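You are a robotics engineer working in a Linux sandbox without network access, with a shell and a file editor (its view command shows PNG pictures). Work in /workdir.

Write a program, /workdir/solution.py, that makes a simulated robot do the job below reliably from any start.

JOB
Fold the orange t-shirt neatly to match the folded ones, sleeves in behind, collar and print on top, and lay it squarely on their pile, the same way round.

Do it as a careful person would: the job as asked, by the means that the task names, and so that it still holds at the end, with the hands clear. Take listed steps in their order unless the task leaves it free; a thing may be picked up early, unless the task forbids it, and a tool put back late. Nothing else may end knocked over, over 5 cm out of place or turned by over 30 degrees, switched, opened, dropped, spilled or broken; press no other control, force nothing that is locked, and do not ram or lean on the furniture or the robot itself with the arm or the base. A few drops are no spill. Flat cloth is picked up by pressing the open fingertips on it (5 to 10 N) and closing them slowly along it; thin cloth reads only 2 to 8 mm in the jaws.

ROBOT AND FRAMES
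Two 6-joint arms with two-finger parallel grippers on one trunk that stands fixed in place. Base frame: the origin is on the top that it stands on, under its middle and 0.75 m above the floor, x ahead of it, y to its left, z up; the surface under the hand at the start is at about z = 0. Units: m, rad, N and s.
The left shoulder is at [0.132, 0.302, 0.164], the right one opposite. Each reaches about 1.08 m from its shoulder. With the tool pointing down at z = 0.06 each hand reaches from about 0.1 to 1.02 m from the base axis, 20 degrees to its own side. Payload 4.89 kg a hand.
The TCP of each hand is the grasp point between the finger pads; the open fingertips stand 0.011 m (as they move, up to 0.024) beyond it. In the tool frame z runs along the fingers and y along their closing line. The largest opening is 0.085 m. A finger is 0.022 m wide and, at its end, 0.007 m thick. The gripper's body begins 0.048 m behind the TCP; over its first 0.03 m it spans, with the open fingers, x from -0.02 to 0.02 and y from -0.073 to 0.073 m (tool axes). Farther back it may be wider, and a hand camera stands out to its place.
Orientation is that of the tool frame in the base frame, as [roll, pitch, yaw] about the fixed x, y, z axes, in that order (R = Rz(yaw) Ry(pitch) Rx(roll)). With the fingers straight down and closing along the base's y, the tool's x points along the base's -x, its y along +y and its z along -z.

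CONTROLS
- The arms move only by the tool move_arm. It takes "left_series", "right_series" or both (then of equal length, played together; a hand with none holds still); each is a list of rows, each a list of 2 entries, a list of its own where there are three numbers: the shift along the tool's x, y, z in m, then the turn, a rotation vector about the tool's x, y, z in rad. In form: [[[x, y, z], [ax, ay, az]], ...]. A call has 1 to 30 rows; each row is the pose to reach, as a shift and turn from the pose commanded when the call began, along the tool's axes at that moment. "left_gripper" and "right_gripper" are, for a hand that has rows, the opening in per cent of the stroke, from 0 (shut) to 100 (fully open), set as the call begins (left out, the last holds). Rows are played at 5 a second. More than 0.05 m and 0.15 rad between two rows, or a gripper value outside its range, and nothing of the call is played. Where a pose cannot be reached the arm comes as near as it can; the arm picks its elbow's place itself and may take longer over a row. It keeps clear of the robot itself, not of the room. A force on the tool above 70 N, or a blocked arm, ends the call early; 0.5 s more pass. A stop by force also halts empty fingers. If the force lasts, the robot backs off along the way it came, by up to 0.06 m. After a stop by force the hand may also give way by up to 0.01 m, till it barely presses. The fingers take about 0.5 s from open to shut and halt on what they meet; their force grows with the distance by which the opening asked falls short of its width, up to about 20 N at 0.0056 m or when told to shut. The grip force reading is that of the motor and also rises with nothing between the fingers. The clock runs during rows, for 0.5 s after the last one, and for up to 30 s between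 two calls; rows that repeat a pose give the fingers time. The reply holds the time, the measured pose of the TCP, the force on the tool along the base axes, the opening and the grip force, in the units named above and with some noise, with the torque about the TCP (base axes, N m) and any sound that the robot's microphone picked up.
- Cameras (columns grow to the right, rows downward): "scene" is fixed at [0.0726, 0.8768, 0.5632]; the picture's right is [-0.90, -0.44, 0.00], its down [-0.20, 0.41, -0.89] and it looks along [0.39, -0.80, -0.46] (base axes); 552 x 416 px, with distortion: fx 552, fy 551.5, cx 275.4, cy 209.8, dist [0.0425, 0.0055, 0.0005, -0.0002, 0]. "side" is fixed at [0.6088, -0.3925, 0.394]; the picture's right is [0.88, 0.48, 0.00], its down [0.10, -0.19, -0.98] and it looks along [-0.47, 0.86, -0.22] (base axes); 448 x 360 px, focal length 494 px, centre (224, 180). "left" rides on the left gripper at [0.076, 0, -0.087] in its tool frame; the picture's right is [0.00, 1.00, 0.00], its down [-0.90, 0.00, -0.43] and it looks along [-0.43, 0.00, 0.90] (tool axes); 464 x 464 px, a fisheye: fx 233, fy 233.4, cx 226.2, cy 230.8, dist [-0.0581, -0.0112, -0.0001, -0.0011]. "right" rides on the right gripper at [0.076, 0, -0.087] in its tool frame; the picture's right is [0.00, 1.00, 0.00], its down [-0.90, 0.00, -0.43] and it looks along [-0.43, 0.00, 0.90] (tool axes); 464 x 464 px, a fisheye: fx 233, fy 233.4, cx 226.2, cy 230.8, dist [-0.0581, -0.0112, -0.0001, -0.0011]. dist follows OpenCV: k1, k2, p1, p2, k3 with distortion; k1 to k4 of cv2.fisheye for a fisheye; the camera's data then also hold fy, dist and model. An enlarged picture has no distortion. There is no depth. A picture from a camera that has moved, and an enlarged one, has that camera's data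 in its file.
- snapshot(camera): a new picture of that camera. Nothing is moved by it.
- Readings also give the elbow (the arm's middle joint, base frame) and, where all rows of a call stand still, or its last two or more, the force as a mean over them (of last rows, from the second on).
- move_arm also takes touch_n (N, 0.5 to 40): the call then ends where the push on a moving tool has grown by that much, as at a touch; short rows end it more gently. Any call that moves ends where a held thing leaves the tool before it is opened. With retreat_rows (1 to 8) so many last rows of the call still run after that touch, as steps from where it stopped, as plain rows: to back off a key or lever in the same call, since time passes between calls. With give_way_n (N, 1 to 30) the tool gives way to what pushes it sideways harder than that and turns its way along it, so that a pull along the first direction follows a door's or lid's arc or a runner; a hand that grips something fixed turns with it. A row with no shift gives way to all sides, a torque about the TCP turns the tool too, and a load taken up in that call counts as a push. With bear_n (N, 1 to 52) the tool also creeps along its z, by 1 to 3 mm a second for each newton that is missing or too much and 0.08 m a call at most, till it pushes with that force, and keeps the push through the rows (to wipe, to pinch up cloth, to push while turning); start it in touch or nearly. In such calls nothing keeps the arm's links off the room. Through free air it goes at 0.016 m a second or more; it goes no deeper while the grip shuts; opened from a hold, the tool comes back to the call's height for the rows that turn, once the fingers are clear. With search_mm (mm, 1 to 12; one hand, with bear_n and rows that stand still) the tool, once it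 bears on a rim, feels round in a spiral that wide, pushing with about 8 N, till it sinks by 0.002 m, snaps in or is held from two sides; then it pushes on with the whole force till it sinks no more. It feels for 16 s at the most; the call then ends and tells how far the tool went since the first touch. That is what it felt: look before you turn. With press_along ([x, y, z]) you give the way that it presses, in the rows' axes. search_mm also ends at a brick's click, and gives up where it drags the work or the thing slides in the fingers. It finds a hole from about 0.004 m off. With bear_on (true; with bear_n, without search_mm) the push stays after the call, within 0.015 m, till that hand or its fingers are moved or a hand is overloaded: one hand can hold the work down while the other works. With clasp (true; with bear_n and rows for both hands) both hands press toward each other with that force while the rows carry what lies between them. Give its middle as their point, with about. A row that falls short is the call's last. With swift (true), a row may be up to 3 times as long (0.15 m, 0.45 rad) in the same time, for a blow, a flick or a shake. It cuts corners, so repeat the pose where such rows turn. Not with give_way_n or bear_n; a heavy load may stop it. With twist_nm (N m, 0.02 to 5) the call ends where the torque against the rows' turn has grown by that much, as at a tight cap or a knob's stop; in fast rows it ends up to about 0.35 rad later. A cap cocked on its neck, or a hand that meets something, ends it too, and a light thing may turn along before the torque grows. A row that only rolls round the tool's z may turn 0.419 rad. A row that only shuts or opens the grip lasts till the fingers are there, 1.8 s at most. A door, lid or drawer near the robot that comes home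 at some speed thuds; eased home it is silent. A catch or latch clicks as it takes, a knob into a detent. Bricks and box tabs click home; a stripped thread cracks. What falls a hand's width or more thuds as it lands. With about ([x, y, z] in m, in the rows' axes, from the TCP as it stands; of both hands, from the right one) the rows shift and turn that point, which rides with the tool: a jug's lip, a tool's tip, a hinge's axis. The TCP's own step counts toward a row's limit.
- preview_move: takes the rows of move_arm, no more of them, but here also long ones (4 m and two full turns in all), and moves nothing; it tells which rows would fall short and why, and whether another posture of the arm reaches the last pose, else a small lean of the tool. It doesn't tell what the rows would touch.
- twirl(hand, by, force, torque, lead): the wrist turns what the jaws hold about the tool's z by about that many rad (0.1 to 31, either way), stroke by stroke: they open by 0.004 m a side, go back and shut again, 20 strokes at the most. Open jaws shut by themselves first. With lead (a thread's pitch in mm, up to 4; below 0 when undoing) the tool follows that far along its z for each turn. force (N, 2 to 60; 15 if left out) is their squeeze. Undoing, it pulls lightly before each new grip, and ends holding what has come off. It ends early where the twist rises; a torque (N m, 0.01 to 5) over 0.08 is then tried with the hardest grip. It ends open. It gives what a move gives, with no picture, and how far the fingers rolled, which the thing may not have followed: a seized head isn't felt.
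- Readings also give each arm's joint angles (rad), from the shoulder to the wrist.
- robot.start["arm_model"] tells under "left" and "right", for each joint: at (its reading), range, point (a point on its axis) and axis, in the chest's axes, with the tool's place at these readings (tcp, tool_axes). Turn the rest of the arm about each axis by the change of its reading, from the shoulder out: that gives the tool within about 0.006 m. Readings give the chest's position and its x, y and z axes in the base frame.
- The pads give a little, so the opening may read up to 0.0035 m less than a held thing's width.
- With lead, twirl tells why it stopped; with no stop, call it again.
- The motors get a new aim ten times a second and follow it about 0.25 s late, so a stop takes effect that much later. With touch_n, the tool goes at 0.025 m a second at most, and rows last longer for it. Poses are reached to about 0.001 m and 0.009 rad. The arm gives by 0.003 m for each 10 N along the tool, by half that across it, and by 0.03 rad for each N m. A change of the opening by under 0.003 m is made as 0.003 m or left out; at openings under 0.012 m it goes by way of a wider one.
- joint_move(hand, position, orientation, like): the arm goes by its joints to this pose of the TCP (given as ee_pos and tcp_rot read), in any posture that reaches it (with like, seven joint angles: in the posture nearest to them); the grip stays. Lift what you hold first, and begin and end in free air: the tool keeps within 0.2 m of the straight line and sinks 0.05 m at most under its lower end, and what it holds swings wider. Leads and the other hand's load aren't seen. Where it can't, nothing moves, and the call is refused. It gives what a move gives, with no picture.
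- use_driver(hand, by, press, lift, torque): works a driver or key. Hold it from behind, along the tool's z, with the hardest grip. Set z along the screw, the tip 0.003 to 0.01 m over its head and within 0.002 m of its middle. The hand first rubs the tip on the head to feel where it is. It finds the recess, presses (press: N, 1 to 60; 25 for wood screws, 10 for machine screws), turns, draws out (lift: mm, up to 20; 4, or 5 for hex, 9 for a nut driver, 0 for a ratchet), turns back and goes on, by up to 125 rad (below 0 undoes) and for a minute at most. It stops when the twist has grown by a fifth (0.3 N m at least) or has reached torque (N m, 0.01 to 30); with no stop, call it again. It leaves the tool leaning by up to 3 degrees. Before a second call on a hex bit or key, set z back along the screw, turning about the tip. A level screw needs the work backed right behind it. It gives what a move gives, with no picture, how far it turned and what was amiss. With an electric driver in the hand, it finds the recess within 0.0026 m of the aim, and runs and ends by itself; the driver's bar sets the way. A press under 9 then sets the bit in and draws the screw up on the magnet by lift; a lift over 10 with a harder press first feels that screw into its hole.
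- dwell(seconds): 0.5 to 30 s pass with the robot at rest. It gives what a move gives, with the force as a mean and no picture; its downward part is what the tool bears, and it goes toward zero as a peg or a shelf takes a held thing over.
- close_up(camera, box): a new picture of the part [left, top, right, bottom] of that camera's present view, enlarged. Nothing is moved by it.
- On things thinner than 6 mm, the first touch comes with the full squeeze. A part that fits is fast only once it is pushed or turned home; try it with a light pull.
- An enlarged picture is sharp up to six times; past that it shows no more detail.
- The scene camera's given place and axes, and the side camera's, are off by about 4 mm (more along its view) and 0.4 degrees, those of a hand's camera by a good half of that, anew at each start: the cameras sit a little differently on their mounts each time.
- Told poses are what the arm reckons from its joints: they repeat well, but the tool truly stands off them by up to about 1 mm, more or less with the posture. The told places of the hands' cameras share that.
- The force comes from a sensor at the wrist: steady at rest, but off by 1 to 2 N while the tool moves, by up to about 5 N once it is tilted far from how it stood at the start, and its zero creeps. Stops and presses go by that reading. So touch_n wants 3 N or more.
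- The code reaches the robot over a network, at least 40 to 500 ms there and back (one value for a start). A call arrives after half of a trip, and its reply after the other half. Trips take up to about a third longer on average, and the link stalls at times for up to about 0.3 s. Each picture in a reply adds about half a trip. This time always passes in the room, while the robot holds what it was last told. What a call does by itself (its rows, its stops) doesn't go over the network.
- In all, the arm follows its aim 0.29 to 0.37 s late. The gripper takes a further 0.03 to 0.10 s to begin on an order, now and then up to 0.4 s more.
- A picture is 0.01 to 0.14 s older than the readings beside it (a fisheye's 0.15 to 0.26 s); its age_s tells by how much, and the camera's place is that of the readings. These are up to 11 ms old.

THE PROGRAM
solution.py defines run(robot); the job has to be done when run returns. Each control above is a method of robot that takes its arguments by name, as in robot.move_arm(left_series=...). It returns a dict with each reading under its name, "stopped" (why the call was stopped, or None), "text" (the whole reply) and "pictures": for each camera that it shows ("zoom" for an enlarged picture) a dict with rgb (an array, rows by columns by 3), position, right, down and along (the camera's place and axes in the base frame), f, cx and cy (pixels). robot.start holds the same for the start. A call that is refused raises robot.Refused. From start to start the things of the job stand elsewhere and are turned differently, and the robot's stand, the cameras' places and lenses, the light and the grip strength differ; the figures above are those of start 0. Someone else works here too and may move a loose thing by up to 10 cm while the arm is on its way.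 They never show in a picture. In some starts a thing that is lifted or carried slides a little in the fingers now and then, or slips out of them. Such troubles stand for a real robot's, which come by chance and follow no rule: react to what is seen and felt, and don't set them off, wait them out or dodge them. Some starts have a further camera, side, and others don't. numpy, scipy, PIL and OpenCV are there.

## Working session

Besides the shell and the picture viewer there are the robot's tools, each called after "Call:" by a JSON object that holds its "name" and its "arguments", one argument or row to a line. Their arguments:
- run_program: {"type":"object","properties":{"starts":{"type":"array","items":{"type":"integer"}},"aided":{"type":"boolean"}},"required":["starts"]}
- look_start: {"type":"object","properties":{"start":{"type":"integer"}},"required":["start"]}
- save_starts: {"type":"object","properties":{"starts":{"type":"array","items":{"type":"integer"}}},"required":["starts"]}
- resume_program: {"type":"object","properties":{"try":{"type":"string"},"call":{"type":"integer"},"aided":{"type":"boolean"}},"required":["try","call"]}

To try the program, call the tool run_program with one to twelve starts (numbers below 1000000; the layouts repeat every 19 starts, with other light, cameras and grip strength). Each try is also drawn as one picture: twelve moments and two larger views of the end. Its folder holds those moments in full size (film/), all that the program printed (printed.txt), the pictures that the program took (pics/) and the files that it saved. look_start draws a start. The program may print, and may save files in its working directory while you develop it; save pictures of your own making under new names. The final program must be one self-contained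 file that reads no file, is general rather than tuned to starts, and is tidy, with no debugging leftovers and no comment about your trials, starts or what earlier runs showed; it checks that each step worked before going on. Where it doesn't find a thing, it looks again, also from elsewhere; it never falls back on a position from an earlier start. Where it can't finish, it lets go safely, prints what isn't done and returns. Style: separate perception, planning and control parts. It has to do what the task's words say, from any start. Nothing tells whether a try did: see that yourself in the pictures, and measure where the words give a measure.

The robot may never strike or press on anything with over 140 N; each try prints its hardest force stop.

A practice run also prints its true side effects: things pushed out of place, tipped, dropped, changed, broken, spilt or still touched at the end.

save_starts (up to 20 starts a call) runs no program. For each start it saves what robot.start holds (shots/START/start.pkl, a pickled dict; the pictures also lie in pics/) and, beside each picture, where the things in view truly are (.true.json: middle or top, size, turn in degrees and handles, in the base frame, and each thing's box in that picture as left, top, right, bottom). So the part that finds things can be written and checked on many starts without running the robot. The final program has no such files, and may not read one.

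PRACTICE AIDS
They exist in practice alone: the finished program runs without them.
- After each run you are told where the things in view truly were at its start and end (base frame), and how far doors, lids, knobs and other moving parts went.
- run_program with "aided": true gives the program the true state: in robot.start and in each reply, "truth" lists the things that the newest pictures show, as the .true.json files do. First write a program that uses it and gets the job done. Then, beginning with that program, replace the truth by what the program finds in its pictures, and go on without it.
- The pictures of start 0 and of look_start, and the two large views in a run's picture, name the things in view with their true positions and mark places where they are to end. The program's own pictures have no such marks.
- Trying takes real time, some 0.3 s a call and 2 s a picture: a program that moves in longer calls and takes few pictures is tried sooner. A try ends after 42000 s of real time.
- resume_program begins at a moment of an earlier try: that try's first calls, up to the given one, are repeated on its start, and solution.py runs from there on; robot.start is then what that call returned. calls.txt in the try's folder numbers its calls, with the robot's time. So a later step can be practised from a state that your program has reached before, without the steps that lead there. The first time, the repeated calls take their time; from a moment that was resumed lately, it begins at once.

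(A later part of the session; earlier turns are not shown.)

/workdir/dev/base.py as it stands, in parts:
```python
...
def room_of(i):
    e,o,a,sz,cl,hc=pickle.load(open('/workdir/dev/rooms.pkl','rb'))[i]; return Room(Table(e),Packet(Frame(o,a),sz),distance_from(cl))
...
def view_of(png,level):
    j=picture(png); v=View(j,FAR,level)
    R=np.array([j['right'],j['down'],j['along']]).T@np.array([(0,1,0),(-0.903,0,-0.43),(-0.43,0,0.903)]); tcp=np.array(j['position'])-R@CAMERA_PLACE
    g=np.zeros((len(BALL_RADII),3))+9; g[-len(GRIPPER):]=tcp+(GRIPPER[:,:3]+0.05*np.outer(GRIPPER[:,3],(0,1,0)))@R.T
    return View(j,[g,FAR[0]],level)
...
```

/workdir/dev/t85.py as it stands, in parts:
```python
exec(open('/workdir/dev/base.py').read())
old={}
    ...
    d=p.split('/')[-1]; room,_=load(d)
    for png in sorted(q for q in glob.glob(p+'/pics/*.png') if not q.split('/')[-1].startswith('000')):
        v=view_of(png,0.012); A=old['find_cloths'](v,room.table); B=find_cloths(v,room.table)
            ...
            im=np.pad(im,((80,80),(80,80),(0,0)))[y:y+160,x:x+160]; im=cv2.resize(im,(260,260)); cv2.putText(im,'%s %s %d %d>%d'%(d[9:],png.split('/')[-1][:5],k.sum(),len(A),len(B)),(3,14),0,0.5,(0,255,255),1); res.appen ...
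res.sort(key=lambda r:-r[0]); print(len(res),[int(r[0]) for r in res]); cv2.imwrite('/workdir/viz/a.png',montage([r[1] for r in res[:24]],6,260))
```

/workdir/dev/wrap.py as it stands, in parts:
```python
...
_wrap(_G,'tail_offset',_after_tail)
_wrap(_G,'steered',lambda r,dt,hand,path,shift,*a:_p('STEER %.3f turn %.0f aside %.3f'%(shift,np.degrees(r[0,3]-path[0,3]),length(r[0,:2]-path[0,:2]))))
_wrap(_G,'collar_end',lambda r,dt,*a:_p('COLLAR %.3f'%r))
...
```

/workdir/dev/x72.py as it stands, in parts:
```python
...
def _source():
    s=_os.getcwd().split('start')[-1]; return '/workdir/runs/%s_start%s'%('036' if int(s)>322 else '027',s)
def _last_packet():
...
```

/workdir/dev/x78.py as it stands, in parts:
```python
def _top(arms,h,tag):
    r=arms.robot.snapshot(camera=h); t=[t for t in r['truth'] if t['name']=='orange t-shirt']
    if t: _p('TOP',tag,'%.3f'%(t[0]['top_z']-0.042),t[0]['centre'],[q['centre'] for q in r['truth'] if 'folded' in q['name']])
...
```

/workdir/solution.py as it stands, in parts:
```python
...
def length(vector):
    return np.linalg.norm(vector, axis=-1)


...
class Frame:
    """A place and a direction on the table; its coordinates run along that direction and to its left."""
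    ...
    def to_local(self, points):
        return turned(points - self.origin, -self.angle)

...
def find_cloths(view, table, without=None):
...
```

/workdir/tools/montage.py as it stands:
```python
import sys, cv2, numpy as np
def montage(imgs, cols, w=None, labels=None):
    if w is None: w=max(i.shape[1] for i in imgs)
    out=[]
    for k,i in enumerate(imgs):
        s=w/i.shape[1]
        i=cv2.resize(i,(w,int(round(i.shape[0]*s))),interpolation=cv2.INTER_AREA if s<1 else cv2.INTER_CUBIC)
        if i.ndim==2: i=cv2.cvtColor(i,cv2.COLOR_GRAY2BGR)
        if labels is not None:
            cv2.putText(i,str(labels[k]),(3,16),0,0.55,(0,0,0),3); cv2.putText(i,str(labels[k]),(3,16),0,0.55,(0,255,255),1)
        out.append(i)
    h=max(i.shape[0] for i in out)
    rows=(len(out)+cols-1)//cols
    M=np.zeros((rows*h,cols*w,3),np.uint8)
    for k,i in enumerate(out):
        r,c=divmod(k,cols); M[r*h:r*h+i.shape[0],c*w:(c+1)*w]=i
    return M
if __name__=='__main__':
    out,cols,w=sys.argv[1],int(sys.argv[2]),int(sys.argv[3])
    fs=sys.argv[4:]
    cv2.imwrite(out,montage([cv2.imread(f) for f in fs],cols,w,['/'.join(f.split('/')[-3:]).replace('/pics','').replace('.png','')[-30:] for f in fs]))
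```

Call:
{"name": "run_program", "arguments": {
  "starts": [1000,1001,1002,1003,1004,1005,1006,1007,1008,1009,1010,1011]
}}

```text
start 1000: the program ran to its end; ended at 305 s after 107 calls; force stops 0; side effects: none; picture: runs/046_start1000/film.png
truly, at the start (base frame, m): orange t-shirt middle [0.449, 0.492, 0.034], its own corners (two of the hem, then the upper outer ends) [[0.526, 0.512, 0.001], [0.459, 0.487, 0.001], [0.378, 0.575, 0.001], [0.514, 0.442, 0.001]], the middle of its top edge [0.367, 0.487, 0.01], 18% lying open; folded orange t-shirt middle [0.185, -0.069, 0.031], turned -89.0 degrees; folded orange t-shirt middle [0.193, -0.067, 0.01], turned -90.0 degrees
truly, at the end (base frame, m): orange t-shirt middle [0.183, -0.071, 0.055], its own corners (two of the hem, then the upper outer ends) [[0.277, -0.018, 0.052], [0.278, -0.071, 0.05], [0.197, -0.137, 0.051], [0.161, -0.049, 0.049]], the middle of its top edge [0.278, -0.058, 0.052], 24% lying open; folded orange t-shirt middle [0.175, -0.069, 0.031], turned -88.0 degrees; folded orange t-shirt middle [0.192, -0.067, 0.01], turned -90.0 degrees; red plug middle [0.262, -0.291, 0.007], turned 90.0 degrees; red plug middle [0.262, -0.333, 0.007], turned 90.0 degrees; green plug middle [0.262, -0.374, 0.007], turned 90.0 degrees; green plug middle [0.262, -0.416, 0.007], turned 90.0 degrees; red patch lead middle [0.391, -0.312, 0.003]
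truly, parts that move: window handle turns from 0 (shut) to 90 (open) degrees: 0 at the start, 0 to 0 on the way, 0 at the end; synthesizer tune knob turns from 0 (shut) to 270 (open) degrees: 135 at the start, 135 to 135 on the way, 135 at the end; window sash turns from 0 (shut) to 80 (open) degrees: 0 at the start, 0 to 0 on the way, 0 at the end; synthesizer speed knob turns from 0 (shut) to 270 (open) degrees: 135 at the start, 135 to 135 on the way, 135 at the end; synthesizer decay knob turns from 0 (shut) to 270 (open) degrees: 135 at the start, 135 to 135 on the way, 135 at the end

start 1001: the program ran to its end; ended at 232 s after 97 calls; force stops 0; side effects: none; picture: runs/046_start1001/film.png
truly, at the start (base frame, m): orange t-shirt middle [0.273, 0.338, 0.034], its own corners (two of the hem, then the upper outer ends) [[0.346, 0.368, 0.001], [0.283, 0.334, 0.001], [0.19, 0.41, 0.001], [0.344, 0.298, 0.001]], the middle of its top edge [0.192, 0.321, 0.01], 18% lying open
truly, at the end (base frame, m): orange t-shirt middle [0.137, -0.206, 0.054], its own corners (two of the hem, then the upper outer ends) [[0.225, -0.212, 0.055], [0.216, -0.251, 0.051], [0.138, -0.246, 0.051], [0.144, -0.21, 0.051]], the middle of its top edge [0.232, -0.25, 0.053], 26% lying open; folded orange t-shirt middle [0.134, -0.206, 0.031], turned -110.0 degrees; folded orange t-shirt middle [0.141, -0.206, 0.01], turned -112.0 degrees; red plug middle [0.212, -0.441, 0.007], turned 90.0 degrees; red plug middle [0.212, -0.483, 0.007], turned 90.0 degrees
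truly, parts that move: window handle turns from 0 (shut) to 90 (open) degrees: 0 at the start, 0 to 0 on the way, 0 at the end; window sash turns from 0 (shut) to 80 (open) degrees: 0 at the start, 0 to 0 on the way, 0 at the end; synthesizer tune knob turns from 0 (shut) to 270 (open) degrees: 135 at the start, 135 to 135 on the way, 135 at the end

start 1002: the program ran to its end; ended at 272 s after 104 calls; force stops 0; side effects: none; picture: runs/046_start1002/film.png
truly, at the start (base frame, m): orange t-shirt middle [0.335, 0.188, 0.034], its own corners (two of the hem, then the upper outer ends) [[0.392, 0.133, 0.001], [0.335, 0.177, 0.001], [0.368, 0.293, 0.001], [0.326, 0.108, 0.001]], the middle of its top edge [0.287, 0.256, 0.01], 18% lying open
truly, at the end (base frame, m): orange t-shirt middle [-0.236, -0.034, 0.055], its own corners (two of the hem, then the upper outer ends) [[-0.142, -0.06, 0.055], [-0.159, -0.084, 0.052], [-0.254, -0.08, 0.05], [-0.257, 0.038, 0.058]], the middle of its top edge [-0.144, -0.091, 0.051], 24% lying open; folded orange t-shirt middle [-0.235, -0.04, 0.031], turned -125.0 degrees; folded orange t-shirt middle [-0.222, -0.04, 0.01], turned -126.0 degrees; red plug middle [-0.304, -0.32, 0.007], turned 45.0 degrees; red plug middle [-0.333, -0.35, 0.007], turned 45.0 degrees
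truly, parts that move: window handle turns from 0 (shut) to 90 (open) degrees: 0 at the start, 0 to 0 on the way, 0 at the end; synthesizer tune knob turns from 0 (shut) to 270 (open) degrees: 135 at the start, 135 to 135 on the way, 135 at the end

start 1003: the program ran to its end; ended at 268 s after 111 calls; force stops 0; side effects: none; picture: runs/046_start1003/film.png
truly, at the start (base frame, m): orange t-shirt middle [0.347, 0.184, 0.034], its own corners (two of the hem, then the upper outer ends) [[0.399, 0.123, 0.001], [0.347, 0.173, 0.001], [0.39, 0.284, 0.001], [0.331, 0.104, 0.001]], the middle of its top edge [0.306, 0.256, 0.01], 18% lying open; window handle middle [0.414, -0.334, 0.377], turned to 0.0 degrees (shut 0.0, open 90.0)
truly, at the end (base frame, m): orange t-shirt middle [-0.199, -0.049, 0.055], its own corners (two of the hem, then the upper outer ends) [[-0.138, -0.116, 0.058], [-0.178, -0.128, 0.054], [-0.258, -0.096, 0.05], [-0.206, -0.058, 0.051]], the middle of its top edge [-0.142, -0.13, 0.059], 25% lying open; folded orange t-shirt middle [-0.198, -0.056, 0.031], turned -144.0 degrees; window handle middle [0.414, -0.334, 0.377], turned to 0.0 degrees (shut 0.0, open 90.0); folded orange t-shirt middle [-0.197, -0.065, 0.01], turned -146.0 degrees; red plug middle [-0.304, -0.249, 0.007], turned 45.0 degrees; red plug middle [-0.333, -0.279, 0.007], turned 45.0 degrees; red patch lead middle [-0.227, -0.356, 0.003]
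truly, parts that move: window handle turns from 0 (shut) to 90 (open) degrees: 0 at the start, 0 to 0 on the way, 0 at the end; window sash turns from 0 (shut) to 80 (open) degrees: 0 at the start, 0 to 0 on the way, 0 at the end; synthesizer tune knob turns from 0 (shut) to 270 (open) degrees: 135 at the start, 135 to 135 on the way, 135 at the end; synthesizer speed knob turns from 0 (shut) to 270 (open) degrees: 135 at the start, 135 to 135 on the way, 135 at the end; synthesizer decay knob turns from 0 (shut) to 270 (open) degrees: 135 at the start, 135 to 135 on the way, 135 at the end

start 1004: the program ran to its end; ended at 231 s after 95 calls; force stops 0; side effects: none; picture: runs/046_start1004/film.png
truly, at the start (base frame, m): orange t-shirt middle [0.318, 0.357, 0.034], its own corners (two of the hem, then the upper outer ends) [[0.397, 0.371, 0.001], [0.327, 0.351, 0.001], [0.253, 0.445, 0.001], [0.379, 0.303, 0.001]], the middle of its top edge [0.236, 0.358, 0.01], 18% lying open; window handle middle [0.779, 0.006, 0.377], turned to 0.0 degrees (shut 0.0, open 90.0)
truly, at the end (base frame, m): orange t-shirt middle [0.127, -0.188, 0.054], its own corners (two of the hem, then the upper outer ends) [[0.204, -0.142, 0.056], [0.209, -0.174, 0.052], [0.129, -0.256, 0.05], [0.106, -0.143, 0.051]], the middle of its top edge [0.237, -0.174, 0.043], 26% lying open; folded orange t-shirt middle [0.128, -0.183, 0.031], turned -76.0 degrees; folded orange t-shirt middle [0.136, -0.174, 0.01], turned -78.0 degrees; synthesizer level knob middle [0.308, -0.814, 0.064], turned to 135.0 degrees (shut 0.0, open 270.0); synthesizer decay knob middle [0.308, -0.758, 0.064], turned to 135.0 degrees (shut 0.0, open 270.0); synthesizer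 speed knob middle [0.308, -0.702, 0.064], turned to 135.0 degrees (shut 0.0, open 270.0); patch synthesizer middle [0.252, -0.73, 0.029], turned -90.0 degrees; red patch lead middle [0.341, -0.462, 0.003]
truly, parts that move: window handle turns from 0 (shut) to 90 (open) degrees: 0 at the start, 0 to 0 on the way, 0 at the end; synthesizer level knob turns from 0 (shut) to 270 (open) degrees: 135 at the start, 135 to 135 on the way, 135 at the end; synthesizer decay knob turns from 0 (shut) to 270 (open) degrees: 135 at the start, 135 to 135 on the way, 135 at the end; synthesizer speed knob turns from 0 (shut) to 270 (open) degrees: 135 at the start, 135 to 135 on the way, 135 at the end; synthesizer tune knob turns from 0 (shut) to 270 (open) degrees: 135 at the start, 135 to 135 on the way, 135 at the end

start 1005: the program ran to its end; ended at 288 s after 108 calls; force stops 0; side effects: none; picture: runs/046_start1005/film.png
truly, at the start (base frame, m): orange t-shirt middle [0.318, 0.128, 0.034], its own corners (two of the hem, then the upper outer ends) [[0.391, 0.096, 0.001], [0.323, 0.118, 0.001], [0.313, 0.237, 0.001], [0.338, 0.049, 0.001]], the middle of its top edge [0.25, 0.175, 0.01], 18% lying open; window handle middle [0.343, -0.405, 0.377], turned to 0.0 degrees (shut 0.0, open 90.0)
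truly, at the end (base frame, m): orange t-shirt middle [-0.268, -0.049, 0.054], its own corners (two of the hem, then the upper outer ends) [[-0.197, -0.059, 0.051], [-0.204, -0.083, 0.051], [-0.299, -0.061, 0.052], [-0.212, -0.056, 0.059]], the middle of its top edge [-0.187, -0.109, 0.045], 28% lying open; red plug middle [-0.374, -0.32, 0.007], turned 45.0 degrees; red plug middle [-0.404, -0.35, 0.007], turned 45.0 degrees
truly, parts that move: window handle turns from 0 (shut) to 90 (open) degrees: 0 at the start, 0 to 0 on the way, 0 at the end; window sash turns from 0 (shut) to 80 (open) degrees: 0 at the start, 0 to 0 on the way, 0 at the end

start 1006: the program ran to its end; ended at 260 s after 97 calls; force stops 0; side effects: none; picture: runs/046_start1006/film.png
truly, at the start (base frame, m): orange t-shirt middle [0.329, 0.118, 0.034], its own corners (two of the hem, then the upper outer ends) [[0.394, 0.073, 0.001], [0.331, 0.107, 0.001], [0.345, 0.226, 0.001], [0.333, 0.037, 0.001]], the middle of its top edge [0.271, 0.177, 0.01], 18% lying open
truly, at the end (base frame, m): orange t-shirt middle [-0.225, -0.055, 0.053], its own corners (two of the hem, then the upper outer ends) [[-0.125, -0.056, 0.051], [-0.148, -0.111, 0.052], [-0.219, -0.115, 0.05], [-0.218, -0.095, 0.05]], the middle of its top edge [-0.138, -0.114, 0.047], 27% lying open; folded orange t-shirt middle [-0.211, -0.06, 0.031], turned -121.0 degrees; folded orange t-shirt middle [-0.199, -0.06, 0.01], turned -123.0 degrees; red plug middle [-0.304, -0.32, 0.007], turned 45.0 degrees; red plug middle [-0.333, -0.35, 0.007], turned 45.0 degrees; red patch lead middle [-0.227, -0.427, 0.003]
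truly, parts that move: window handle turns from 0 (shut) to 90 (open) degrees: 0 at the start, 0 to 0 on the way, 0 at the end

start 1007: the program ran to its end; ended at 240 s after 96 calls; force stops 0; side effects: none; picture: runs/046_start1007/film.png
truly, at the start (base frame, m): orange t-shirt middle [0.285, 0.34, 0.034], its own corners (two of the hem, then the upper outer ends) [[0.365, 0.335, 0.001], [0.293, 0.332, 0.001], [0.243, 0.441, 0.001], [0.331, 0.273, 0.001]], the middle of its top edge [0.206, 0.361, 0.01], 18% lying open; window handle middle [0.779, 0.006, 0.377], turned to 0.0 degrees (shut 0.0, open 90.0)
truly, at the end (base frame, m): orange t-shirt middle [0.115, -0.226, 0.054], its own corners (two of the hem, then the upper outer ends) [[0.211, -0.226, 0.052], [0.204, -0.252, 0.052], [0.12, -0.266, 0.057], [0.12, -0.265, 0.05]], the middle of its top edge [0.21, -0.273, 0.052], 25% lying open; folded orange t-shirt middle [0.114, -0.224, 0.031], turned -111.0 degrees; folded orange t-shirt middle [0.121, -0.223, 0.01], turned -112.0 degrees; red plug middle [0.212, -0.441, 0.007], turned 90.0 degrees; red plug middle [0.212, -0.483, 0.007], turned 90.0 degrees; green plug middle [0.212, -0.524, 0.007], turned 90.0 degrees
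truly, parts that move: window handle turns from 0 (shut) to 90 (open) degrees: 0 at the start, 0 to 0 on the way, 0 at the end; window sash turns from 0 (shut) to 80 (open) degrees: 0 at the start, 0 to 0 on the way, 0 at the end; synthesizer tune knob turns from 0 (shut) to 270 (open) degrees: 135 at the start, 135 to 135 on the way, 135 at the end

start 1008: the program ran to its end; ended at 238 s after 96 calls; force stops 0; side effects: none; picture: runs/046_start1008/film.png
truly, at the start (base frame, m): orange t-shirt middle [0.376, 0.096, 0.034], its own corners (two of the hem, then the upper outer ends) [[0.44, 0.049, 0.001], [0.378, 0.085, 0.001], [0.396, 0.204, 0.001], [0.378, 0.015, 0.001]], the middle of its top edge [0.32, 0.157, 0.01], 18% lying open
truly, at the end (base frame, m): orange t-shirt middle [-0.266, -0.063, 0.055], its own corners (two of the hem, then the upper outer ends) [[-0.164, -0.059, 0.052], [-0.214, -0.131, 0.051], [-0.31, -0.112, 0.056], [-0.242, -0.071, 0.047]], the middle of its top edge [-0.185, -0.129, 0.053], 26% lying open; folded orange t-shirt middle [-0.261, -0.059, 0.031], turned -117.0 degrees; folded orange t-shirt middle [-0.251, -0.061, 0.01], turned -118.0 degrees; red plug middle [-0.304, -0.32, 0.007], turned 45.0 degrees; red plug middle [-0.333, -0.35, 0.007], turned 45.0 degrees; green plug middle [-0.362, -0.379, 0.007], turned 45.0 degrees; red patch lead middle [-0.227, -0.427, 0.003]
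truly, parts that move: window handle turns from 0 (shut) to 90 (open) degrees: 0 at the start, 0 to 0 on the way, 0 at the end; window sash turns from 0 (shut) to 80 (open) degrees: 0 at the start, 0 to 0 on the way, 0 at the end

start 1009: the program ran to its end; ended at 254 s after 97 calls; force stops 0; side effects: none; picture: runs/046_start1009/film.png
truly, at the start (base frame, m): orange t-shirt middle [0.333, 0.105, 0.034], its own corners (two of the hem, then the upper outer ends) [[0.399, 0.06, 0.001], [0.335, 0.094, 0.001], [0.349, 0.213, 0.001], [0.338, 0.024, 0.001]], the middle of its top edge [0.275, 0.164, 0.009], 18% lying open; window handle middle [0.414, -0.405, 0.377], turned to 0.0 degrees (shut 0.0, open 90.0)
truly, at the end (base frame, m): orange t-shirt middle [-0.239, -0.025, 0.055], its own corners (two of the hem, then the upper outer ends) [[-0.135, -0.048, 0.051], [-0.159, -0.083, 0.059], [-0.283, -0.055, 0.05], [-0.225, -0.001, 0.052]], the middle of its top edge [-0.149, -0.074, 0.061], 25% lying open; folded orange t-shirt middle [-0.232, -0.031, 0.031], turned -117.0 degrees; folded orange t-shirt middle [-0.223, -0.032, 0.01], turned -118.0 degrees; red plug middle [-0.304, -0.32, 0.007], turned 45.0 degrees; red plug middle [-0.333, -0.35, 0.007], turned 45.0 degrees
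truly, parts that move: window handle turns from 0 (shut) to 90 (open) degrees: 0 at the start, 0 to 0 on the way, 0 at the end; window sash turns from 0 (shut) to 80 (open) degrees: 0 at the start, 0 to 0 on the way, 0 at the end

start 1010: the program ran to its end; ended at 289 s after 109 calls; force stops 0; side effects: none; picture: runs/046_start1010/film.png
truly, at the start (base frame, m): orange t-shirt middle [0.36, 0.197, 0.034], its own corners (two of the hem, then the upper outer ends) [[0.409, 0.135, 0.001], [0.359, 0.186, 0.001], [0.407, 0.296, 0.001], [0.34, 0.118, 0.001]], the middle of its top edge [0.322, 0.27, 0.01], 18% lying open; window handle middle [0.414, -0.334, 0.377], turned to 0.0 degrees (shut 0.0, open 90.0)
truly, at the end (base frame, m): orange t-shirt middle [-0.225, -0.022, 0.054], its own corners (two of the hem, then the upper outer ends) [[-0.136, -0.06, 0.051], [-0.185, -0.106, 0.059], [-0.24, -0.035, 0.057], [-0.245, -0.02, 0.051]], the middle of its top edge [-0.159, -0.104, 0.056], 26% lying open; folded orange t-shirt middle [-0.223, -0.031, 0.031], turned -139.0 degrees; folded orange t-shirt middle [-0.22, -0.037, 0.01], turned -140.0 degrees; red plug middle [-0.304, -0.249, 0.007], turned 45.0 degrees; red plug middle [-0.333, -0.279, 0.007], turned 45.0 degrees; window handle middle [0.414, -0.334, 0.377], turned to 0.0 degrees (shut 0.0, open 90.0); red patch lead middle [-0.227, -0.356, 0.003]; green plug middle [-0.362, -0.308, 0.007], turned 45.0 degrees
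truly, parts that move: window handle turns from 0 (shut) to 90 (open) degrees: 0 at the start, 0 to 0 on the way, 0 at the end; window sash turns from 0 (shut) to 80 (open) degrees: 0 at the start, 0 to 0 on the way, 0 at the end; synthesizer tune knob turns from 0 (shut) to 270 (open) degrees: 135 at the start, 135 to 135 on the way, 135 at the end; synthesizer speed knob turns from 0 (shut) to 270 (open) degrees: 135 at the start, 135 to 135 on the way, 135 at the end; synthesizer decay knob turns from 0 (shut) to 270 (open) degrees: 135 at the start, 135 to 135 on the way, 135 at the end

start 1011: the program ran to its end; ended at 291 s after 104 calls; force stops 0; side effects: none; picture: runs/046_start1011/film.png
truly, at the start (base frame, m): orange t-shirt middle [0.344, 0.172, 0.034], its own corners (two of the hem, then the upper outer ends) [[0.401, 0.116, 0.001], [0.345, 0.16, 0.001], [0.379, 0.275, 0.001], [0.335, 0.091, 0.001]], the middle of its top edge [0.298, 0.24, 0.01], 18% lying open; window handle middle [0.414, -0.334, 0.377], turned to 0.0 degrees (shut 0.0, open 90.0)
truly, at the end (base frame, m): orange t-shirt middle [-0.245, -0.009, 0.054], its own corners (two of the hem, then the upper outer ends) [[-0.163, -0.064, 0.052], [-0.193, -0.085, 0.052], [-0.291, -0.05, 0.05], [-0.253, -0.018, 0.051]], the middle of its top edge [-0.19, -0.098, 0.058], 26% lying open; folded orange t-shirt middle [-0.239, -0.012, 0.031], turned -141.0 degrees; folded orange t-shirt middle [-0.238, -0.021, 0.01], turned -143.0 degrees; red plug middle [-0.304, -0.249, 0.007], turned 45.0 degrees; red plug middle [-0.333, -0.279, 0.007], turned 45.0 degrees; green plug middle [-0.362, -0.308, 0.007], turned 45.0 degrees; red patch lead middle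 [-0.227, -0.356, 0.003]
truly, parts that move: window handle turns from 0 (shut) to 90 (open) degrees: 0 at the start, 0 to 0 on the way, 0 at the end; window sash turns from 0 (shut) to 80 (open) degrees: 0 at the start, 0 to 0 on the way, 0 at the end; synthesizer tune knob turns from 0 (shut) to 270 (open) degrees: 135 at the start, 135 to 135 on the way, 135 at the end; synthesizer speed knob turns from 0 (shut) to 270 (open) degrees: 135 at the start, 135 to 135 on the way, 135 at the end; synthesizer decay knob turns from 0 (shut) to 270 (open) degrees: 135 at the start, 135 to 135 on the way, 135 at the end
```

```bash
cd /workdir; export OMP_NUM_THREADS=1 OPENBLAS_NUM_THREADS=1; cmp solution.py dev/solution_v1.py && echo same; ls runs | grep 046; cat runs/046_*/printed.txt | head; mkdir -p dev/ends; cat > dev/ends/046.txt <<'EOF'
1000 0.175 -0.069 -88  0.183 -0.071 0.278 -0.058
1001 0.134 -0.206 -110 0.137 -0.206 0.232 -0.25
1002 -0.235 -0.04 -125 -0.236 -0.034 -0.144 -0.091
1003 -0.198 -0.056 -144 -0.199 -0.049 -0.142 -0.13
1004 0.128 -0.183 -76 0.127 -0.188 0.237 -0.174
1005 -0.269 -0.052 -117 -0.268 -0.049 -0.187 -0.109
1006 -0.211 -0.06 -121 -0.225 -0.055 -0.138 -0.114
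1007 0.114 -0.224 -111 0.115 -0.226 0.21 -0.273
1008 -0.261 -0.059 -117 -0.266 -0.063 -0.185 -0.129
1009 -0.232 -0.031 -117 -0.239 -0.025 -0.149 -0.074
1010 -0.223 -0.031 -139 -0.225 -0.022 -0.159 -0.104
1011 -0.239 -0.012 -141 -0.245 -0.009 -0.19 -0.098
EOF
cat > tools/judge.py <<'EOF'
# judge.py batch px : last picture of each run in the frame of the true top shirt of the pile (dev/ends/BATCH.txt: start, pile x y turn, shirt x y, neck x y)
exec(open('/workdir/dev/base.py').read())
b,w=sys.argv[1],int(sys.argv[2]); ims=[]; BOX=np.array([0.229,0.189]); HALF=0.16
for l in open('/workdir/dev/ends/%s.txt'%b):
    s,*v=l.split(); v=np.array(v,float); F=Frame(v[:2],np.radians(v[2]+90)); d='/workdir/runs/%s_start%s'%(b,s)
    png=sorted(glob.glob(d+'/pics/*.png'))[-1]; table=room_of(int(s)%19).table
    c=min(find_cloths(view_of(png,0.05),table),key=lambda c:length(c.centre-F.origin)); O=F.to_local(c.outline)
    lo,hi=O.min(0),O.max(0); body=O[np.abs(O[:,0])<0.085]; L,R=(np.polyfit(*body[sg*body[:,1]>0.05].T,1) for sg in (1,-1))
    stick=max((sg*(body[sg*body[:,1]>0.05,1]-np.polyval(k,body[sg*body[:,1]>0.05,0]))).max() for sg,k in ((1,L),(-1,R)))
    edges=np.array([hi[0]-BOX[0]/2,hi[1]-BOX[1]/2,-lo[0]-BOX[0]/2,-lo[1]-BOX[1]/2]); neck=F.to_local(v[5:7])
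    print(s,'L%-2d'%(int(s)%19),'beyond edges collar/left/fold/right',edges,'size diff',hi-lo-BOX,'turn %.0f'%np.degrees((L[0]+R[0])/2),'bulge %.3f'%stick,'centre',F.to_local(v[3:5]),'neck y %.3f (off own middle %.3f)'%(neck[1],neck[1]-np.polyval((L+R)/2,0.08)))
    im=_top.top(png,F.origin,HALF,0.05,w,F.angle); h=BOX/2*w/HALF/2
    cv2.rectangle(im,(int(w/2-h[1]),int(w/2-h[0])),(int(w/2+h[1]),int(w/2+h[0])),(255,255,0),1); cv2.putText(im,s,(3,14),0,0.5,(0,255,255),1); ims.append(im)
cv2.imwrite('/workdir/viz/a.png',montage(ims,4,w))
EOF
python tools/judge.py 046 400
```

```text
same
046_start1000
046_start1001
046_start1002
046_start1003
046_start1004
046_start1005
046_start1006
046_start1007
046_start1008
046_start1009
046_start1010
046_start1011
1000 L12 beyond edges collar/left/fold/right [ 0.007 -0.002 -0.008 -0.005] size diff [-0.    -0.008] turn 4 bulge 0.003 centre [ 0.008 -0.002] neck y 0.007 (off own middle 0.002)
1001 L13 beyond edges collar/left/fold/right [ 0.006  0.004 -0.009 -0.004] size diff [-0.003  0.   ] turn -1 bulge 0.003 centre [0.003 0.001] neck y -0.008 (off own middle -0.011)
1002 L14 beyond edges collar/left/fold/right [ 0.003 -0.008 -0.004 -0.009] size diff [-0.001 -0.017] turn -0 bulge 0.002 centre [-0.004  0.004] neck y 0.010 (off own middle 0.010)
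1003 L15 beyond edges collar/left/fold/right [-0.004  0.014 -0.011 -0.006] size diff [-0.016  0.008] turn 1 bulge 0.009 centre [-0.006  0.003] neck y 0.002 (off own middle -0.006)
1004 L16 beyond edges collar/left/fold/right [ 0.002 -0.005 -0.002 -0.002] size diff [-0.    -0.007] turn -1 bulge 0.003 centre [-0.002 -0.005] neck y -0.018 (off own middle -0.014)
1005 L17 beyond edges collar/left/fold/right [ 0.008  0.005 -0.007  0.004] size diff [0.001 0.009] turn 1 bulge 0.003 centre [-0.     0.003] neck y -0.014 (off own middle -0.014)
1006 L18 beyond edges collar/left/fold/right [-0.005  0.003  0.01   0.005] size diff [0.006 0.009] turn 2 bulge 0.002 centre [-0.015 -0.003] neck y -0.009 (off own middle -0.008)
1007 L0  beyond edges collar/left/fold/right [ 0.006  0.001 -0.006 -0.006] size diff [-0.    -0.005] turn -0 bulge 0.004 centre [ 0.002 -0.002] neck y -0.011 (off own middle -0.014)
1008 L1  beyond edges collar/left/fold/right [ 0.    -0.007 -0.006  0.002] size diff [-0.006 -0.005] turn 1 bulge 0.003 centre [-0.003 -0.006] neck y -0.028 (off own middle -0.024)
1009 L2  beyond edges collar/left/fold/right [-0.008 -0.005 -0.003 -0.006] size diff [-0.011 -0.011] turn -1 bulge 0.002 centre [-0.009  0.002] neck y -0.001 (off own middle 0.000)
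1010 L3  beyond edges collar/left/fold/right [ 0.002  0.005 -0.003 -0.001] size diff [-0.     0.004] turn 1 bulge 0.003 centre [-0.008  0.004] neck y 0.000 (off own middle -0.004)
1011 L4  beyond edges collar/left/fold/right [-0.005 -0.005 -0.001 -0.001] size diff [-0.005 -0.006] turn -1 bulge 0.003 centre [-0.006 -0.003] neck y -0.016 (off own middle -0.012)
```

View /workdir/viz/a.png

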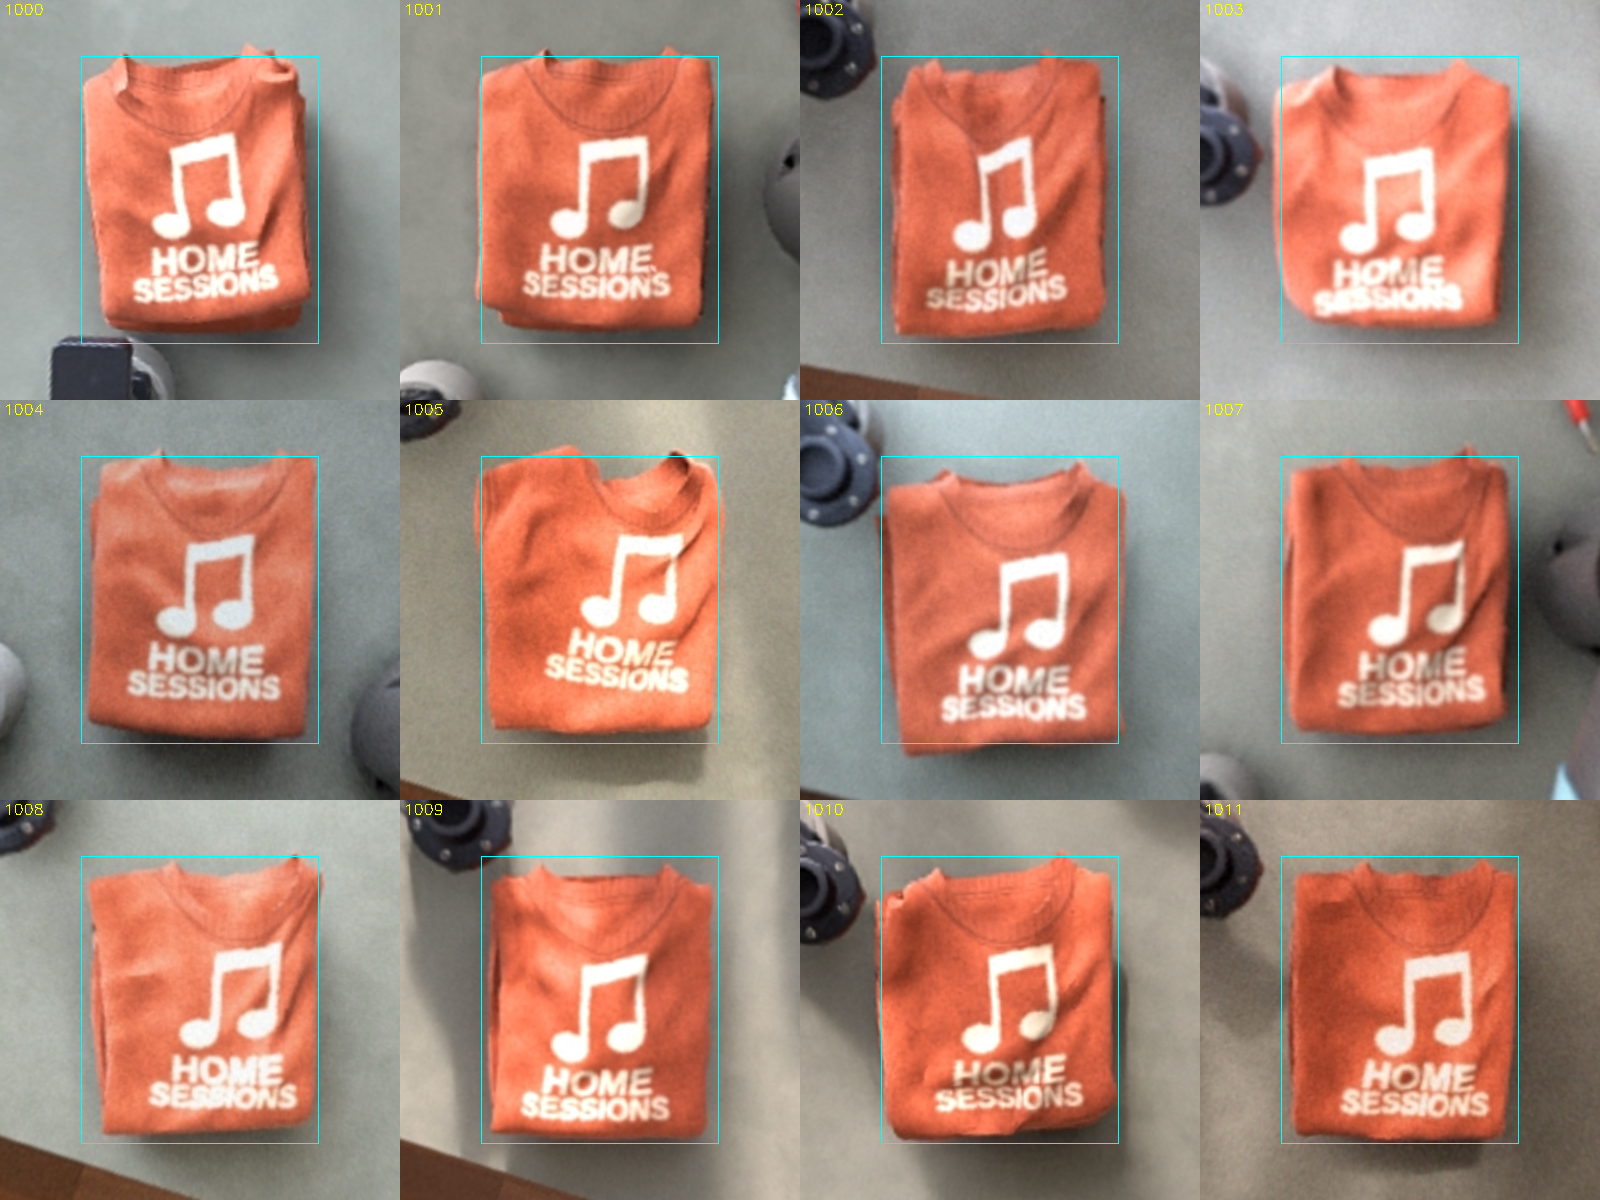

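```bash
cd /workdir; cmp solution.py dev/solution_v1.py && echo same; wc -l solution.py src/*; ls runs | tail -15; ls runs/046_1008* | head -30; cat dev/ends/046.txt
```

```text
same
  1616 solution.py
   204 src/0_head.py
   380 src/1_perception.py
   605 src/2_planning.py
   427 src/3_control.py
  3232 total
045_start357
045_start358
045_start359
046_start1000
046_start1001
046_start1002
046_start1003
046_start1004
046_start1005
046_start1006
046_start1007
046_start1008
046_start1009
046_start1010
046_start1011
1000 0.175 -0.069 -88  0.183 -0.071 0.278 -0.058
1001 0.134 -0.206 -110 0.137 -0.206 0.232 -0.25
1002 -0.235 -0.04 -125 -0.236 -0.034 -0.144 -0.091
1003 -0.198 -0.056 -144 -0.199 -0.049 -0.142 -0.13
1004 0.128 -0.183 -76 0.127 -0.188 0.237 -0.174
1005 -0.269 -0.052 -117 -0.268 -0.049 -0.187 -0.109
1006 -0.211 -0.06 -121 -0.225 -0.055 -0.138 -0.114
1007 0.114 -0.224 -111 0.115 -0.226 0.21 -0.273
1008 -0.261 -0.059 -117 -0.266 -0.063 -0.185 -0.129
1009 -0.232 -0.031 -117 -0.239 -0.025 -0.149 -0.074
1010 -0.223 -0.031 -139 -0.225 -0.022 -0.159 -0.104
1011 -0.239 -0.012 -141 -0.245 -0.009 -0.19 -0.098ls: cannot access 'runs/046_1008*': No such file or directory
```

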